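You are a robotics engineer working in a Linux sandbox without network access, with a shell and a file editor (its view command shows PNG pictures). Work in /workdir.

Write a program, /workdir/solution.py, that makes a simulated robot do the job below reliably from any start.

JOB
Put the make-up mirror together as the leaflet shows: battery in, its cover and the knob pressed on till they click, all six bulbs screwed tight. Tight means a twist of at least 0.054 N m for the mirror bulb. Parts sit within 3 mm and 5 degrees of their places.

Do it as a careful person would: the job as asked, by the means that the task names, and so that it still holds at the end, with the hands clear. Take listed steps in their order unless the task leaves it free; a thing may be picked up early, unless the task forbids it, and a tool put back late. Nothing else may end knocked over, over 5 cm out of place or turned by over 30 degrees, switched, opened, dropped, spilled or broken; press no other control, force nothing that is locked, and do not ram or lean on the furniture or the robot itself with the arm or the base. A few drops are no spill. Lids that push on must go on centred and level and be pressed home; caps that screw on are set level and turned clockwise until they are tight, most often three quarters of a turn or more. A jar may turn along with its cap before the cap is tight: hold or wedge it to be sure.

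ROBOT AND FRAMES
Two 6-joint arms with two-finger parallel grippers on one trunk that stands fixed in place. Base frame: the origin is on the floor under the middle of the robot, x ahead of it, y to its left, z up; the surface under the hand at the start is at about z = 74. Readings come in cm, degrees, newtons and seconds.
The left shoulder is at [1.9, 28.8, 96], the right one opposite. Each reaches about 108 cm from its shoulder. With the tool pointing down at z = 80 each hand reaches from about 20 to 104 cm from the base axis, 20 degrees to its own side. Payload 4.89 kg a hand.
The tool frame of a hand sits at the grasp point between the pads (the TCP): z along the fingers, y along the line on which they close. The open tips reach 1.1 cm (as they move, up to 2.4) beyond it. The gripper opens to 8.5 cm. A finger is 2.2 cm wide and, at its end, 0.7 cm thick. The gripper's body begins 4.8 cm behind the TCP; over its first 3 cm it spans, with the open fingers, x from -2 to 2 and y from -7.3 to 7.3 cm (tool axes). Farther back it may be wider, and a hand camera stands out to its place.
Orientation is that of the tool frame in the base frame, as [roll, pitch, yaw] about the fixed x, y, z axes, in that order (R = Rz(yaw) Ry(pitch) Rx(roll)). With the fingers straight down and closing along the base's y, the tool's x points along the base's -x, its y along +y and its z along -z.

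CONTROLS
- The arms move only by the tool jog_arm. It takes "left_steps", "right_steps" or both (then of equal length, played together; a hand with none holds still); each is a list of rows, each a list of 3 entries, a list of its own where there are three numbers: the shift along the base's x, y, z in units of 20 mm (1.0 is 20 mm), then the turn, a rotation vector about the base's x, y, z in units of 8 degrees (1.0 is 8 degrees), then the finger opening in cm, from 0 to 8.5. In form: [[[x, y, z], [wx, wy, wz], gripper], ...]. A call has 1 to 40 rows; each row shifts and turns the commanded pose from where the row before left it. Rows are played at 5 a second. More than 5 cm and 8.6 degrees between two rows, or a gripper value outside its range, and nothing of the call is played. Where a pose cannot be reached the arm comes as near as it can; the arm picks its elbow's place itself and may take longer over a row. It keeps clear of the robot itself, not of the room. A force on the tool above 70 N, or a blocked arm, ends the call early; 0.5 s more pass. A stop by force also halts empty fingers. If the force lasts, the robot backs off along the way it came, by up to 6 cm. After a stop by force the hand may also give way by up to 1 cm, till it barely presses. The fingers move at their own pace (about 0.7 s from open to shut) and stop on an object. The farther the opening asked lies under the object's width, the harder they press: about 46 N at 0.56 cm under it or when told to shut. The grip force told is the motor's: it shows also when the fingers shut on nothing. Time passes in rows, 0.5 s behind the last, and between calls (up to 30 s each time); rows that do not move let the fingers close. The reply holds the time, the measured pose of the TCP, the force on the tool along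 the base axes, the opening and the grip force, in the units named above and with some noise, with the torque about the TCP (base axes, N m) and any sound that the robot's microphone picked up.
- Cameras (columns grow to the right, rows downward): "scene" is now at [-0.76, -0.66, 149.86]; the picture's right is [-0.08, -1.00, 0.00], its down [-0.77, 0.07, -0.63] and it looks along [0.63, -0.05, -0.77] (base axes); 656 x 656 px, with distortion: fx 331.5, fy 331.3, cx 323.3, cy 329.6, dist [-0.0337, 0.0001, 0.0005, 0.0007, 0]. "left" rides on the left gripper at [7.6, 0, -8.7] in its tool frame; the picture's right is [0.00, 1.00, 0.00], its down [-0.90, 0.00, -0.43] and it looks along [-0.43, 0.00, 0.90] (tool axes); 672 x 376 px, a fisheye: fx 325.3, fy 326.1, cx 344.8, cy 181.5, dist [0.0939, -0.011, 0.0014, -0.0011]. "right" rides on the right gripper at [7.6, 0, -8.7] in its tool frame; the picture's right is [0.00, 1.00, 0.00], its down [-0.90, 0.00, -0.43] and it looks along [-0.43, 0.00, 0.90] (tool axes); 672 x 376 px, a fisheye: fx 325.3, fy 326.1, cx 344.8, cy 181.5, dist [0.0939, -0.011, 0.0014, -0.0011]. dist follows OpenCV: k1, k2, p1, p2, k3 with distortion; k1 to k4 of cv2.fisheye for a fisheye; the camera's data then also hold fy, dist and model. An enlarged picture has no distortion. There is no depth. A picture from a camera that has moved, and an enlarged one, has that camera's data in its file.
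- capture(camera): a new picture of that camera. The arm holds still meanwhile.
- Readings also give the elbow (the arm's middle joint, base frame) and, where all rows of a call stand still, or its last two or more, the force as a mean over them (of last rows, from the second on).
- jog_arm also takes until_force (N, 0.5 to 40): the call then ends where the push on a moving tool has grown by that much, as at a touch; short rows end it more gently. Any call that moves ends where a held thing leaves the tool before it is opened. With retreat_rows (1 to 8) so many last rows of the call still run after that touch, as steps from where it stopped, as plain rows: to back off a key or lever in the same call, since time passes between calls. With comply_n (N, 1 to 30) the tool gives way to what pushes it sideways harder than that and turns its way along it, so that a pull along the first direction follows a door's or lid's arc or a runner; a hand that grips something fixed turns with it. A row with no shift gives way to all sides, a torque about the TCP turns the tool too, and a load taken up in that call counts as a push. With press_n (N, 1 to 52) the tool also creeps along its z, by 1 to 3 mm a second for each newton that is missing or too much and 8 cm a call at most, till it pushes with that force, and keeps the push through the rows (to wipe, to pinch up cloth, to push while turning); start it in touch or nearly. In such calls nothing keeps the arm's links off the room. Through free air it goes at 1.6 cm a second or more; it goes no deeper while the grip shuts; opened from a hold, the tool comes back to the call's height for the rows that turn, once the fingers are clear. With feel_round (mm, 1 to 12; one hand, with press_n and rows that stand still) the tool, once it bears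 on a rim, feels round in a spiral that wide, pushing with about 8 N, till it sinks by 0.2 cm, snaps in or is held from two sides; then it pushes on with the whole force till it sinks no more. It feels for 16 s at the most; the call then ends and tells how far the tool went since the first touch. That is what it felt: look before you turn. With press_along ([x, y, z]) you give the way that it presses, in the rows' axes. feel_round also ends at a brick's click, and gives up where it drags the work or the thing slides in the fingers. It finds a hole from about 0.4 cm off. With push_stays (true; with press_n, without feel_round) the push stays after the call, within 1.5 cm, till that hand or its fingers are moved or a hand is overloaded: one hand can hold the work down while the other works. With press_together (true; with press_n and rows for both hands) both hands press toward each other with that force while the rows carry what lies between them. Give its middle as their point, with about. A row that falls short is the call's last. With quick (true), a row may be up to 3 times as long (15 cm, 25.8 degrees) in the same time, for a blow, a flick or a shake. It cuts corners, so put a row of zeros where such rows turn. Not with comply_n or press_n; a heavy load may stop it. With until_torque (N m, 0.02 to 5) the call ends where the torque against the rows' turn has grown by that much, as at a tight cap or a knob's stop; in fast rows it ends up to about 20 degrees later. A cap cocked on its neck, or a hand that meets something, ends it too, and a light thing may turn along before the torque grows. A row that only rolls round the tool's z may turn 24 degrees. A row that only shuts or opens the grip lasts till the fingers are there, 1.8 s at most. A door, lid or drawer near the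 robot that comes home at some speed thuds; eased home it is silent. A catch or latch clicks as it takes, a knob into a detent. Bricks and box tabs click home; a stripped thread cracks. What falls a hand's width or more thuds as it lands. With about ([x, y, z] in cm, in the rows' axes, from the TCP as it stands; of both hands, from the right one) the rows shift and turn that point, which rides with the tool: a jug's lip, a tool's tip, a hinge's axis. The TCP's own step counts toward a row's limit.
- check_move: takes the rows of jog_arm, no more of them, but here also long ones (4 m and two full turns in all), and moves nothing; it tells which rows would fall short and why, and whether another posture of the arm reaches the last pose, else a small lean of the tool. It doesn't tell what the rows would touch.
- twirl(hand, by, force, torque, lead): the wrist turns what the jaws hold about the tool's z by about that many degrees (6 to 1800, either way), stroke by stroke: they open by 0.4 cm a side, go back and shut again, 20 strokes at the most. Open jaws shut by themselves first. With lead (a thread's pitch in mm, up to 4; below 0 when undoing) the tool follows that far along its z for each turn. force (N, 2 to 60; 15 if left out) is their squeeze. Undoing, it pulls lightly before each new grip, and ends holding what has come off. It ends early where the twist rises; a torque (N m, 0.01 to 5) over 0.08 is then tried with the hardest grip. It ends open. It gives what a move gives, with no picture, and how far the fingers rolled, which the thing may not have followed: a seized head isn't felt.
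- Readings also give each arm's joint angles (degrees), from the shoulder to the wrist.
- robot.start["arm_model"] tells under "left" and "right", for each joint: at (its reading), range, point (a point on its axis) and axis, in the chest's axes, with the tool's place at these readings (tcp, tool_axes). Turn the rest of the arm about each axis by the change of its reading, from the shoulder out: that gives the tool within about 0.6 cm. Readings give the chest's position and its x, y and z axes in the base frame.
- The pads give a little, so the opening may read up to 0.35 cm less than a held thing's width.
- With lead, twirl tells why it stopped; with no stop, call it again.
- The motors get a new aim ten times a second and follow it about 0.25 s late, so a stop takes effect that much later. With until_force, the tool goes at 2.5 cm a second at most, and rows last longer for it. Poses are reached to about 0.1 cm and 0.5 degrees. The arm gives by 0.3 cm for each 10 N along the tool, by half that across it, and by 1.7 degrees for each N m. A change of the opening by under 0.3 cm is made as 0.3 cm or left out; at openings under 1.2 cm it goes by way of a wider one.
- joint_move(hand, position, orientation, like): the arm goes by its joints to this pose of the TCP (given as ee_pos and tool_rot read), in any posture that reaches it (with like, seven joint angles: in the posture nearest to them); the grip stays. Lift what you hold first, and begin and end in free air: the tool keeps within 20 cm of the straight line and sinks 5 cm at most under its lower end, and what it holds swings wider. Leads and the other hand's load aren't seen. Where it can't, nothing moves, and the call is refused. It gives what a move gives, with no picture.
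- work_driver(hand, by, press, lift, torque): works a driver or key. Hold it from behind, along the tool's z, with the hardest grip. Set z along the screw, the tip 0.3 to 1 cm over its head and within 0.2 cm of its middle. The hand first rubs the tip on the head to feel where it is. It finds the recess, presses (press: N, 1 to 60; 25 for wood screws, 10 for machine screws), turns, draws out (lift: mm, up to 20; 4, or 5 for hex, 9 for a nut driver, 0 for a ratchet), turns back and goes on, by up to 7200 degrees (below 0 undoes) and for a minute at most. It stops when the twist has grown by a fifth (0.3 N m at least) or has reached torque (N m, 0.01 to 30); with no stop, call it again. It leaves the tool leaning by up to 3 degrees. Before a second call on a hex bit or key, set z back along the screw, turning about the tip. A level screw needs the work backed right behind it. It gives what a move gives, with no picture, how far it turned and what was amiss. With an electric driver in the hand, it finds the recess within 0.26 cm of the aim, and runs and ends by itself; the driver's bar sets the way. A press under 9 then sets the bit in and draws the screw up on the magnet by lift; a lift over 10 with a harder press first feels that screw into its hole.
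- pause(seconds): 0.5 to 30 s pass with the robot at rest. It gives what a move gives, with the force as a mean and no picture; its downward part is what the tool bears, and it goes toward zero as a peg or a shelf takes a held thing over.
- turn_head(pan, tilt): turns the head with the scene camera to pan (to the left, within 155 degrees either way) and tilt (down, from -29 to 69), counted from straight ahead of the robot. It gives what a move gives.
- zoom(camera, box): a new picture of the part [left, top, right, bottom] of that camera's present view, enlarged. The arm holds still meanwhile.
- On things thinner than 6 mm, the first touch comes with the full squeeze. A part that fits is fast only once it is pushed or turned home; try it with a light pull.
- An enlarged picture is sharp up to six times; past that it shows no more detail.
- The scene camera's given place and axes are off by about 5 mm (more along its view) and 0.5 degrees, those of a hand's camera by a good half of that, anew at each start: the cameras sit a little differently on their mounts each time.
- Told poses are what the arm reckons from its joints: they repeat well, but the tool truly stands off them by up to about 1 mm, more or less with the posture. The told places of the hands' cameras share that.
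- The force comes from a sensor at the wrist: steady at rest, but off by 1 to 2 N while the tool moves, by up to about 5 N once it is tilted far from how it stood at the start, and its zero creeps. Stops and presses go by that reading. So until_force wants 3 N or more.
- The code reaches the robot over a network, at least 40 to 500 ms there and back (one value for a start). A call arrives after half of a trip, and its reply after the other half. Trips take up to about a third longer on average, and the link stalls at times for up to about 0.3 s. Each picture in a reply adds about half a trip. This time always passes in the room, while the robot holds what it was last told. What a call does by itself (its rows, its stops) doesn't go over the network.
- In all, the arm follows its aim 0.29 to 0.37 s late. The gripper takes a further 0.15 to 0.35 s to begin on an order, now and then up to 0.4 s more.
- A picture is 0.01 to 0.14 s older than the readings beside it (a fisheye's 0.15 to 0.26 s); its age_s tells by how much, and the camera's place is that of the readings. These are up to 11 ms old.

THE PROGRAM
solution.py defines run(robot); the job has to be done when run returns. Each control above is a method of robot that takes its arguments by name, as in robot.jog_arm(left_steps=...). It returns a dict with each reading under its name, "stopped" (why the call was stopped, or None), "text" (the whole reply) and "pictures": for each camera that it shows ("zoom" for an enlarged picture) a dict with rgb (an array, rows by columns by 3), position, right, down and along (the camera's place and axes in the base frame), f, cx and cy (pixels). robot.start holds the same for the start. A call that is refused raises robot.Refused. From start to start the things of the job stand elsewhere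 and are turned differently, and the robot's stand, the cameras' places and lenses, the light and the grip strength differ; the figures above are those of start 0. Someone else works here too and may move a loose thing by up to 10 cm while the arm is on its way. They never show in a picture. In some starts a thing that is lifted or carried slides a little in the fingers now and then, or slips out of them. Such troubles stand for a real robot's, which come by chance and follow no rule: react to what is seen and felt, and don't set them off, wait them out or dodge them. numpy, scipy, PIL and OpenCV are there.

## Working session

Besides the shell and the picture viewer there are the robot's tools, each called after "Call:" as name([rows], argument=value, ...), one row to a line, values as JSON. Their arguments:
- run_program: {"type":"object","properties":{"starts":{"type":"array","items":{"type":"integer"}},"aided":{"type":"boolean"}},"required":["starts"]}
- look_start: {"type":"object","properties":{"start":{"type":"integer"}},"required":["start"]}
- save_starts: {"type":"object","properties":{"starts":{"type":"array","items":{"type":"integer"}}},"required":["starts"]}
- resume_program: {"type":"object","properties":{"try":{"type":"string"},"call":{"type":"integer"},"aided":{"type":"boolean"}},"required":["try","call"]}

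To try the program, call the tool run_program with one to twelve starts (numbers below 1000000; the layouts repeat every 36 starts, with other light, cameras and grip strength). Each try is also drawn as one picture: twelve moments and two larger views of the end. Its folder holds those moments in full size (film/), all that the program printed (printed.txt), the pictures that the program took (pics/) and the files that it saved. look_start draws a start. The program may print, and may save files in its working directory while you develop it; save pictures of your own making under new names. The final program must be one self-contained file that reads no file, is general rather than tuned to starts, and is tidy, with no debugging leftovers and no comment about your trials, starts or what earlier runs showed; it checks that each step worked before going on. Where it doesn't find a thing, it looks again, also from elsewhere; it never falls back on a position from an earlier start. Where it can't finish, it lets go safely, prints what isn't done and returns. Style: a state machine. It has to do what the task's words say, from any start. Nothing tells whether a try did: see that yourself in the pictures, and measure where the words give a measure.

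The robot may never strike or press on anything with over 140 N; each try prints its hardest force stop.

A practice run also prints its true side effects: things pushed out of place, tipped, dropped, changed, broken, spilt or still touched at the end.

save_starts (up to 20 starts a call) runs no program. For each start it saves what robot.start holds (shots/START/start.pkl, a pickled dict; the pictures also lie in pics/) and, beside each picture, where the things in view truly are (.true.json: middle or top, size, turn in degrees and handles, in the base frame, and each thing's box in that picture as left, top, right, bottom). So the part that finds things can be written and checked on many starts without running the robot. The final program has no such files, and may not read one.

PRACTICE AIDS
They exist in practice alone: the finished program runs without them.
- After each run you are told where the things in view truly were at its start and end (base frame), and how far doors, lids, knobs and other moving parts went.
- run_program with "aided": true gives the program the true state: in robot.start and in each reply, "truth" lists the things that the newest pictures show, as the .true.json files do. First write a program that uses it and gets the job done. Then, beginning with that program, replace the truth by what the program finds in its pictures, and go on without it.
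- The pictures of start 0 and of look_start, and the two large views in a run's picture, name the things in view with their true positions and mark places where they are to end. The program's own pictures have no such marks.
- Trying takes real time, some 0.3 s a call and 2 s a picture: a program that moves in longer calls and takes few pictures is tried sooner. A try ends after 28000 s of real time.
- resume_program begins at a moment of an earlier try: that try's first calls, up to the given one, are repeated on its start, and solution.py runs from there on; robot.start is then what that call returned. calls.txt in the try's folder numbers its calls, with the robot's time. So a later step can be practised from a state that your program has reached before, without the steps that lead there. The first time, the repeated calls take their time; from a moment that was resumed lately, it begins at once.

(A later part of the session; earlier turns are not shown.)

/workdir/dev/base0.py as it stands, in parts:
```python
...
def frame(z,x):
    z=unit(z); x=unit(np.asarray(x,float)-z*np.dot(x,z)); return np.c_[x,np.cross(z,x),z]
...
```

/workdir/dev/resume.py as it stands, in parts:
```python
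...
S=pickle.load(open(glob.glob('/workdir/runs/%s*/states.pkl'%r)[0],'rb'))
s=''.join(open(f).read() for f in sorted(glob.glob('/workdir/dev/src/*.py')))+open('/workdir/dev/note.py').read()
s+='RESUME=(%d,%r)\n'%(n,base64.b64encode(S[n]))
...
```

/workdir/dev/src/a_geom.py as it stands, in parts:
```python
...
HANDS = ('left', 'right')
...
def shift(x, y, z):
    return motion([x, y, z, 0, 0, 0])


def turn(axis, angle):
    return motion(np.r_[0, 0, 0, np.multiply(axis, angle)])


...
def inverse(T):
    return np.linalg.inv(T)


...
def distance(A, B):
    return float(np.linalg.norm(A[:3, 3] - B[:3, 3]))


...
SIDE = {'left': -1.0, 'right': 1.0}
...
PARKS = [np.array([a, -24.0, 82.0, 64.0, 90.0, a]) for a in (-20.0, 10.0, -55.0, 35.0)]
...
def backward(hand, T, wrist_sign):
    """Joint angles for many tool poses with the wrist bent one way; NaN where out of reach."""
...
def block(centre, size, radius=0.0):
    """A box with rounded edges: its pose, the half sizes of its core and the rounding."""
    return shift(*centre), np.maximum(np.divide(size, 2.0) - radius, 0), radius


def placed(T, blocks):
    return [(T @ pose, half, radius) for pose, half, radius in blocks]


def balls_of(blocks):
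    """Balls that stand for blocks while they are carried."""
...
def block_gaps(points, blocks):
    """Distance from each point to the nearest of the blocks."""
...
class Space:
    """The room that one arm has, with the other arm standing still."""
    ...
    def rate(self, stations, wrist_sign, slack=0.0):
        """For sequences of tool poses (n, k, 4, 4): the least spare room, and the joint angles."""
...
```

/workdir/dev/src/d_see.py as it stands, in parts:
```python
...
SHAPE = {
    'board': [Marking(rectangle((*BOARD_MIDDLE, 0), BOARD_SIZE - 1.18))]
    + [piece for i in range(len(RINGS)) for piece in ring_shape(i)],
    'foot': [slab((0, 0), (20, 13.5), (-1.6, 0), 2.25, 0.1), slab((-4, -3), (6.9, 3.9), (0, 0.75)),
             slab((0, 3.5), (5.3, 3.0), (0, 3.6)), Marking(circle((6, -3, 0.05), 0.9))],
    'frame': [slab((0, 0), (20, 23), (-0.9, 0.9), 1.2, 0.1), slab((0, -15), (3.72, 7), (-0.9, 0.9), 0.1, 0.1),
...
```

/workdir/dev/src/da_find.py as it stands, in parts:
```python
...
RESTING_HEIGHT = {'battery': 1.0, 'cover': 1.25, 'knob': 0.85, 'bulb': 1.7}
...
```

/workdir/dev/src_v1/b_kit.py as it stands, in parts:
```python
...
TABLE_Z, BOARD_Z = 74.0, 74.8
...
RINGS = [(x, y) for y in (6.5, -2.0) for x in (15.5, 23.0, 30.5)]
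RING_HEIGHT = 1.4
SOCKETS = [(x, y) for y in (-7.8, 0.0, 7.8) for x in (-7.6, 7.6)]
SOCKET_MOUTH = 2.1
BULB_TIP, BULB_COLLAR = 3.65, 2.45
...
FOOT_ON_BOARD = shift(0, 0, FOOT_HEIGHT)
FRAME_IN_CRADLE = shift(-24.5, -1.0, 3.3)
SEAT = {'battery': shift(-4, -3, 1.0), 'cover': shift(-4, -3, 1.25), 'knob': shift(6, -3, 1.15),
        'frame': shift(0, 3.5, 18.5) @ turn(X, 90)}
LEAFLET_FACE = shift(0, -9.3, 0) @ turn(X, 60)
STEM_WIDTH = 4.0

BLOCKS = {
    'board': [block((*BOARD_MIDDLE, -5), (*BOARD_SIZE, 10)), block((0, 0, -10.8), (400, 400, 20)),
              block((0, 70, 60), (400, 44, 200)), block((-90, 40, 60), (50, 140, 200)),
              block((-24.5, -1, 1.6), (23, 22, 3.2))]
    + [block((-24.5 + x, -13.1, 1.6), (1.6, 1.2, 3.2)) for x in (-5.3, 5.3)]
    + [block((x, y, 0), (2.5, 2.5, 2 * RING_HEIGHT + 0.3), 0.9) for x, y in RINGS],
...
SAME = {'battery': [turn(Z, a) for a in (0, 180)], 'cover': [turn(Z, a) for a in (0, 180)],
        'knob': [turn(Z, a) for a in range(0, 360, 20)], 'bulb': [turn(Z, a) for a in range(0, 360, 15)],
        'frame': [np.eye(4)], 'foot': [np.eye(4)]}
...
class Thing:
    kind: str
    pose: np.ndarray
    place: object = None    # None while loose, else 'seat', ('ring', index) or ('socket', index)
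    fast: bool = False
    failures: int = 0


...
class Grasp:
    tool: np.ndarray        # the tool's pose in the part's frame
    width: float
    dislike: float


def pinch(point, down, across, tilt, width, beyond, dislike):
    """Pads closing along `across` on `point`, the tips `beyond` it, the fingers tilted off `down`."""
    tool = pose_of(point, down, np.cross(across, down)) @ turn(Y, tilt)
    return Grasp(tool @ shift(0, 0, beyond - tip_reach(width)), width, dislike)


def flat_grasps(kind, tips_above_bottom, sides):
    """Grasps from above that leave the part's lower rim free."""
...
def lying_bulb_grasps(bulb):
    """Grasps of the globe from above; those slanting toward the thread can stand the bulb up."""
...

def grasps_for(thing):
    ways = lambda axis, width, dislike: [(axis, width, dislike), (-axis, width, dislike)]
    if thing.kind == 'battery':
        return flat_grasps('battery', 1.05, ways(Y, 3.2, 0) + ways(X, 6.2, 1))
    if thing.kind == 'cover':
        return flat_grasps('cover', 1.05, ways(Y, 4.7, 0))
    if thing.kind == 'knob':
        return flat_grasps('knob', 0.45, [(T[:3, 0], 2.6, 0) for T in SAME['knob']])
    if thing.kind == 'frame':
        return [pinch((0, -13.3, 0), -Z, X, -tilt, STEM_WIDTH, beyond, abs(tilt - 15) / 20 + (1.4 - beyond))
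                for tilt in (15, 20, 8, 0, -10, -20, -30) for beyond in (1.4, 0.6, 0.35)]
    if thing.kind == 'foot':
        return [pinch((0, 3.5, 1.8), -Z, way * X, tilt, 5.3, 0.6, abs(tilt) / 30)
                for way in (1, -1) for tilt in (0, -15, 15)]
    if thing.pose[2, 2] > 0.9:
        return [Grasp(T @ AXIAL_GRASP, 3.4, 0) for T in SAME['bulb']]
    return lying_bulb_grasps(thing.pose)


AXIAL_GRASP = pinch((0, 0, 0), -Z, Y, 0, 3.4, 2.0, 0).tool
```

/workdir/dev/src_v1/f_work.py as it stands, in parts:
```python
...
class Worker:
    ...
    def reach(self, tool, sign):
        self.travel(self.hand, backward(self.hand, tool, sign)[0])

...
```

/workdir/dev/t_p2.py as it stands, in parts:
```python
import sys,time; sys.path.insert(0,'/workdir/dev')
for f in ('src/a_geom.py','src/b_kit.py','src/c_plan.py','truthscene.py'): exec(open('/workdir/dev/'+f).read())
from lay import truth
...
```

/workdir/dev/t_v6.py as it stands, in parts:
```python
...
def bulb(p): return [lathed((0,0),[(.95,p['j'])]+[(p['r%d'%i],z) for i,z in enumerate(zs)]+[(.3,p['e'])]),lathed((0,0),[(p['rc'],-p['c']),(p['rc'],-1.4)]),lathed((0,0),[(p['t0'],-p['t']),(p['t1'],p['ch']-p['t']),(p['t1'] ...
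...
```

```bash
cd /workdir; python - <<'E'
def sub(f,a,b,n=1):
    p='/workdir/dev/src/'+f; s=open(p).read(); assert s.count(a)>=1,(f,a); open(p,'w').write(s.replace(a,b) if n==0 else s.replace(a,b,n))
sub('b_kit.py','''    fast: bool = False
    failures: int = 0
''','''    fast: bool = False      # clicked home or screwed tight
    lost: bool = False      # no longer where its pose says
''')
sub('b_kit.py','''    width: float
    dislike: float

''','''    width: float
    dislike: float
    look: np.ndarray = None     # the tool's pose for a last look at the part

    def __post_init__(self):
        if self.look is None:
            self.look = self.tool @ shift(0, 0, -LOOK_BACK)

''')
sub('b_kit.py','''STEM_WIDTH = 4.0
''','''STEM_WIDTH = 4.0
LOOK_BACK = 5.5         # how far behind a grasp the hand stops to look
''')
sub('b_kit.py','''def grasps_for(thing):
    ways = lambda axis, width, dislike: [(axis, width, dislike), (-axis, width, dislike)]
    if thing.kind == 'battery':
        return flat_grasps('battery', 1.05, ways(Y, 3.2, 0) + ways(X, 6.2, 1))
    if thing.kind == 'cover':
        return flat_grasps('cover', 1.05, ways(Y, 4.7, 0))
    if thing.kind == 'knob':
        return flat_grasps('knob', 0.45, [(T[:3, 0], 2.6, 0) for T in SAME['knob']])
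    if thing.kind == 'frame':
        return [pinch((0, -13.3, 0), -Z, X, -tilt, STEM_WIDTH, beyond, abs(tilt - 15) / 20 + (1.4 - beyond))
                for tilt in (15, 20, 8, 0, -10, -20, -30) for beyond in (1.4, 0.6, 0.35)]
    if thing.kind == 'foot':
        return [pinch((0, 3.5, 1.8), -Z, way * X, tilt, 5.3, 0.6, abs(tilt) / 30)
                for way in (1, -1) for tilt in (0, -15, 15)]
    if thing.pose[2, 2] > 0.9:
        return [Grasp(T @ AXIAL_GRASP, 3.4, 0) for T in SAME['bulb']]
    return lying_bulb_grasps(thing.pose)
''','''def stem_grasps():
    """Grasps of the frame; only with the stem in the middle of the pads does it not sag between them."""
    grasps = []
    for tilt, beyond in product((15, 20, 25, 10, 5, 2.5, 0), (2.05, 1.3, 0.35)):
        point = (0, -13.05 - tilt / 60, 0)
        grasp = pinch(point, -Z, X, -tilt, STEM_WIDTH, beyond, abs(tilt - 15) / 20 + 4 * (beyond < 2))
        grasp.look = pinch(point, -Z, X, 8, STEM_WIDTH, beyond, 0).look
        grasps.append(grasp)
    return grasps


def grasps_for(kind, pose):
    if kind == 'battery':
        return flat_grasps(kind, 1.05, [(Y, 3.2, 0), (-Y, 3.2, 0), (X, 6.2, 1), (-X, 6.2, 1)])
    if kind == 'cover':
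        return flat_grasps(kind, 1.05, [(Y, 4.7, 0), (-Y, 4.7, 0)])
    if kind == 'knob':
        return flat_grasps(kind, 0.45, [(T[:3, 0], 2.6, 0) for T in SAME[kind]])
    if kind == 'frame':
        return stem_grasps()
    if kind == 'foot':
        return [pinch((0, 3.5, 2.6), -Z, way * across, tilt, width, 1.9, abs(tilt) / 30 + dislike)
                for (across, width, dislike), way, tilt in product([(Y, 3.0, 0), (X, 5.3, 1)], (1, -1), (0, -15, 15))]
    if pose[2, 2] > 0.9:
        return [Grasp(T @ AXIAL_GRASP, 3.4, 0) for T in SAME[kind]]
    return lying_bulb_grasps(pose)
''')
E
cat > dev/src/c_plan.py <<'E'


# ---------------------------------------------------------------- choosing arm, grasp and posture

JAW_PLAY = 1.5          # how much wider than a part the jaws open
LIFT = 2.5
SLACK = 0.2             # how much of the planned room may be lost to what the close look shows
FRAME_DROPS = (0.3, 0.9, 1.5)   # heights over its seat at which the frame may be let go
UNSEEN_TABLE = block((90, 0, 52), (140, 300, 100))


@dataclass
class Goal:
    """Where a part is to be let go, in the frame of the thing that takes it, and how far above that it hovers."""
    base: Thing
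    offset: np.ndarray
    place: object = None
    hover: float = 2.0
    dislike: float = 0.0

    @property
    def pose(self):
        return self.base.pose @ self.offset


@dataclass
class Transfer:
    hand: str
    park: np.ndarray    # joint angles of the other arm
    grasp: Grasp
    sign: float         # the way that the wrist is bent
    goal: Goal
    cost: float


@dataclass
class Screwing:
    hand: str
    park: np.ndarray
    sign: float
    rolls: tuple        # the range of the last joint in which the hand is clear


def opening_for(width):
    return min(width + JAW_PLAY, 8.5)


def pick_stations(source, grasps):
    return source @ np.array([[grasp.tool, grasp.tool @ shift(0, 0, -2.5), grasp.look] for grasp in grasps])


def put_stations(goals, tools):
    """Where the hand lets go, hovers and backs off to, for goals and the tool's poses in the part's frame."""
    tools = np.array([goal.pose for goal in goals]) @ tools
    raised = tools.copy()
    raised[:, 2, 3] += [goal.hover for goal in goals]
    return np.stack([tools, raised, tools @ shift(0, 0, -3.5)], 1)


def in_socket(frame, index, depth=BULB_TIP - BULB_COLLAR):
    """Pose of a bulb whose tip is that deep in a socket; by default right home."""
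    return frame @ shift(*SOCKETS[index], SOCKET_MOUTH + BULB_TIP - depth)


def strain(room, sign, q):
    """How little a posture is liked: for lack of room, a flipped wrist or a stretched elbow."""
    cost = 3 * np.clip(0.4 - room, 0, 0.4) + 0.3 * (sign < 0) + np.clip(40 - np.nan_to_num(q[:, 2]), 0, 40) / 30
    return np.where(room >= 0, cost, np.inf)


def effort(q, other_q):
    return np.nan_to_num(np.abs(q - other_q)) @ np.array([3, 3, 3, 2, 2, 1.5]) / 1000


def postures(space, stations, slack=0.0):
    """Cost, wrist sign and first joint angles for each sequence of tool poses."""
    room, q = space.rate(stations, 1.0, slack)
    sign = np.ones(len(room))
    rest = np.flatnonzero(room < 0)
    if len(rest):
        room[rest], q[rest] = space.rate(stations[rest], -1.0, slack)
        sign[rest] = -1
    return strain(room, sign, q[:, 0]), sign, q[:, 0]


class Scene:
    """What is known of the things on the table, and what the arms can do among them."""

    def __init__(self):
        self.things = []

    def every(self, kind):
        return [thing for thing in self.things if thing.kind == kind]

    def one(self, kind):
        return next(iter(self.every(kind)), None)

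    def at(self, place):
        return next((thing for thing in self.things if thing.place == place), None)

    def riders(self, thing):
        """The parts that are mounted on a thing and go where it goes."""
        bulbs = [bulb for bulb in self.every('bulb') if bulb.place and bulb.place[0] == 'socket']
        seated = [part for part in self.things if part.place == 'seat']
        return {'frame': bulbs, 'foot': seated + bulbs}.get(thing.kind, [])

    def update(self, thing, pose):
        for rider in self.riders(thing):
            rider.pose = pose @ inverse(thing.pose) @ rider.pose
        thing.pose, thing.lost = pose, False

    def blocks(self, *without):
        without = [*without, *(rider for thing in without if thing for rider in self.riders(thing))]
        return [b for thing in self.things if thing not in without for b in placed(thing.pose, BLOCKS[thing.kind])]

    def blockers(self, *without):
        return [(thing.pose, SHAPE[thing.kind]) for thing in self.things if thing not in without]

    def clutter(self):
        """A block over the table in which something may lie that is not known."""
        board = self.one('board')
        return placed(board.pose, [block((0, 0, 0), (130, 70, 12.4))]) if board else [UNSEEN_TABLE]

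    def has_room(self, kind, pose, gap, *without):
        balls = balls_of(placed(pose, BLOCKS[kind]))
        return (block_gaps(balls[:, :3], self.blocks(*without)) - balls[:, 3]).min() > gap

    # -- goals

    def ring_pose(self, index):
        return self.one('board').pose @ shift(*RINGS[index], RING_HEIGHT + BULB_COLLAR)

    def free_rings(self, bulb):
        return [i for i in range(len(RINGS)) if self.has_room('bulb', self.ring_pose(i), 0.2, self.one('board'), bulb)]

    def ring_goals(self, rings):
        return [Goal(self.one('board'), shift(*RINGS[i], RING_HEIGHT + BULB_COLLAR) @ T, ('ring', i), 2.2)
                for i in rings for T in SAME['bulb']]

    def seat_goals(self, kind):
        foot = self.one('foot')
        if kind == 'frame':
            return [Goal(foot, shift(0, 0, drop) @ SEAT[kind], 'seat', 4.9 - drop, drop) for drop in FRAME_DROPS]
        return [Goal(foot, SEAT[kind] @ T, 'seat', 2.4) for T in SAME[kind]]

    def resting_goals(self, thing):
        """Free level places on the board and the table, the nearest first, with the part turned in several ways."""
        board = self.one('board')
        if thing.kind == 'frame':
            return [Goal(board, FRAME_IN_CRADLE, hover=3.0)]
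        if thing.kind == 'foot':
            return [Goal(board, FOOT_ON_BOARD)]
        lying = np.eye(4)
        if thing.kind == 'bulb':
            lying = turn(X, 90) @ turn(Z, 90 - np.degrees(np.arctan2(thing.pose[2, 1], thing.pose[2, 0])))
        spots = [(x, y, 0) for x in range(-10, 31, 8) for y in (-15, -11)]
        spots += [(x, y, TABLE_Z - BOARD_Z) for x in (42, 48) for y in range(-12, 19, 7)]
        offsets = [shift(x, y, z + RESTING_HEIGHT[thing.kind]) @ turn(Z, angle) @ lying
                   for (x, y, z), angle in product(spots, range(0, 360, 45))]
        goals = [Goal(board, offset) for offset in offsets
                 if self.has_room(thing.kind, shift(0, 0, 1) @ board.pose @ offset, 0.5, thing)]
        return sorted(goals, key=lambda goal: distance(goal.pose, thing.pose))

    # -- plans

    def transfer(self, thing, goals, hands=HANDS, parks=PARKS[:1], source=None):
        """The best way for one hand to take a thing to one of the goals, or None."""
        source = thing.pose if source is None else source
        grasps = grasps_for(thing.kind, source) if goals else []
        blocks = self.blocks(thing)
        best = None
        for park, hand, width in product(parks, hands, sorted({grasp.width for grasp in grasps})):
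            if best and park is not best.park:
                break
            group = [grasp for grasp in grasps if grasp.width == width]
            space = Space(hand, blocks, park, opening_for(width))
            cost, sign, q = postures(space, pick_stations(source, group))
            cost += [grasp.dislike for grasp in group]
            order = [i for i in np.argsort(cost) if np.isfinite(cost[i])]
            for first in range(0, len(order), 6):
                if best and best.cost < cost[order[first]] + 0.3:
                    break
                index, ends = map(list, zip(*product(order[first:first + 6], goals)))
                total, _, put_q = postures(space, put_stations(ends, np.array([group[i].tool for i in index])))
                total += cost[index] + [goal.dislike for goal in ends] + effort(put_q, q[index])
                k = int(np.argmin(total))
                if np.isfinite(total[k]) and (best is None or total[k] < best.cost):
                    best = Transfer(hand, park, group[index[k]], sign[index[k]], ends[k], total[k])
        return best

    def relay(self, thing, goals):
        """A transfer to a resting place from which the thing can be taken to one of the goals, or None."""
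        places = self.resting_goals(thing)
        for first in range(0, len(places), 16):
            batch = places[first:first + 16]
            while step := self.transfer(thing, batch):
                if self.transfer(thing, goals, source=step.goal.pose):
                    return step
                batch = [goal for goal in batch if goal is not step.goal]
        return None

    def screwing(self, frame, index, hands=HANDS):
        """The hand and posture that can turn a bulb farthest into a socket of the frame so placed, or None."""
        rolls = np.arange(-165, 166, 15.0)
        bulbs = [b for i in range(len(SOCKETS)) if i != index for b in placed(in_socket(frame, i), BLOCKS['bulb'])]
        blocks = self.blocks(self.one('frame')) + placed(frame, BLOCKS['frame']) + bulbs
        tool = in_socket(frame, index, 0) @ AXIAL_GRASP
        best, longest = None, 8
        for park, hand, sign in product(PARKS, hands, (-1.0, 1.0)):
            if longest > 12 and park is not best.park:
                break
            now = backward(hand, tool, sign)[0, 5]
            if np.isnan(now):
                continue
            tools = np.array([tool @ turn(Z, SIDE[hand] * (roll - now)) for roll in rolls])
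            stations = np.stack([tools @ shift(0, 0, z) for z in (-1.0, 1.2)], 1)
            room, _ = Space(hand, blocks, park, opening_for(3.4)).rate(stations, sign)
            for run in np.split(np.arange(len(rolls)), np.flatnonzero(np.diff(room >= 0)) + 1):
                if room[run[0]] >= 0 and len(run) > longest:
                    best, longest = Screwing(hand, park, sign, (rolls[run[0]], rolls[run[-1]])), len(run)
        return best

    def sockets_in_reach(self, foot):
        return all(self.screwing(foot @ SEAT['frame'], index) for index in range(len(SOCKETS)))

    def better_foot_place(self):
        """A place close to the foot's own from which all six sockets of the standing frame are in reach."""
        board, foot = self.one('board'), self.one('foot')
        for angle, (x, y) in product((0, 10, -10, 24, -24), [(0, 4.2), (2, 3.7), (-2, 3.7), (4.2, 0), (-4.2, 0),
                                                             (0, -4.2), (0, 0)]):
            goal = Goal(board, FOOT_ON_BOARD @ shift(x, y, 0) @ turn(Z, angle), hover=1.0)
            if (self.has_room('foot', shift(0, 0, 0.8) @ goal.pose, 0.2, foot)
                    and self.sockets_in_reach(goal.pose)):
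                return goal
        return None
E
```

```text
(no output)
```

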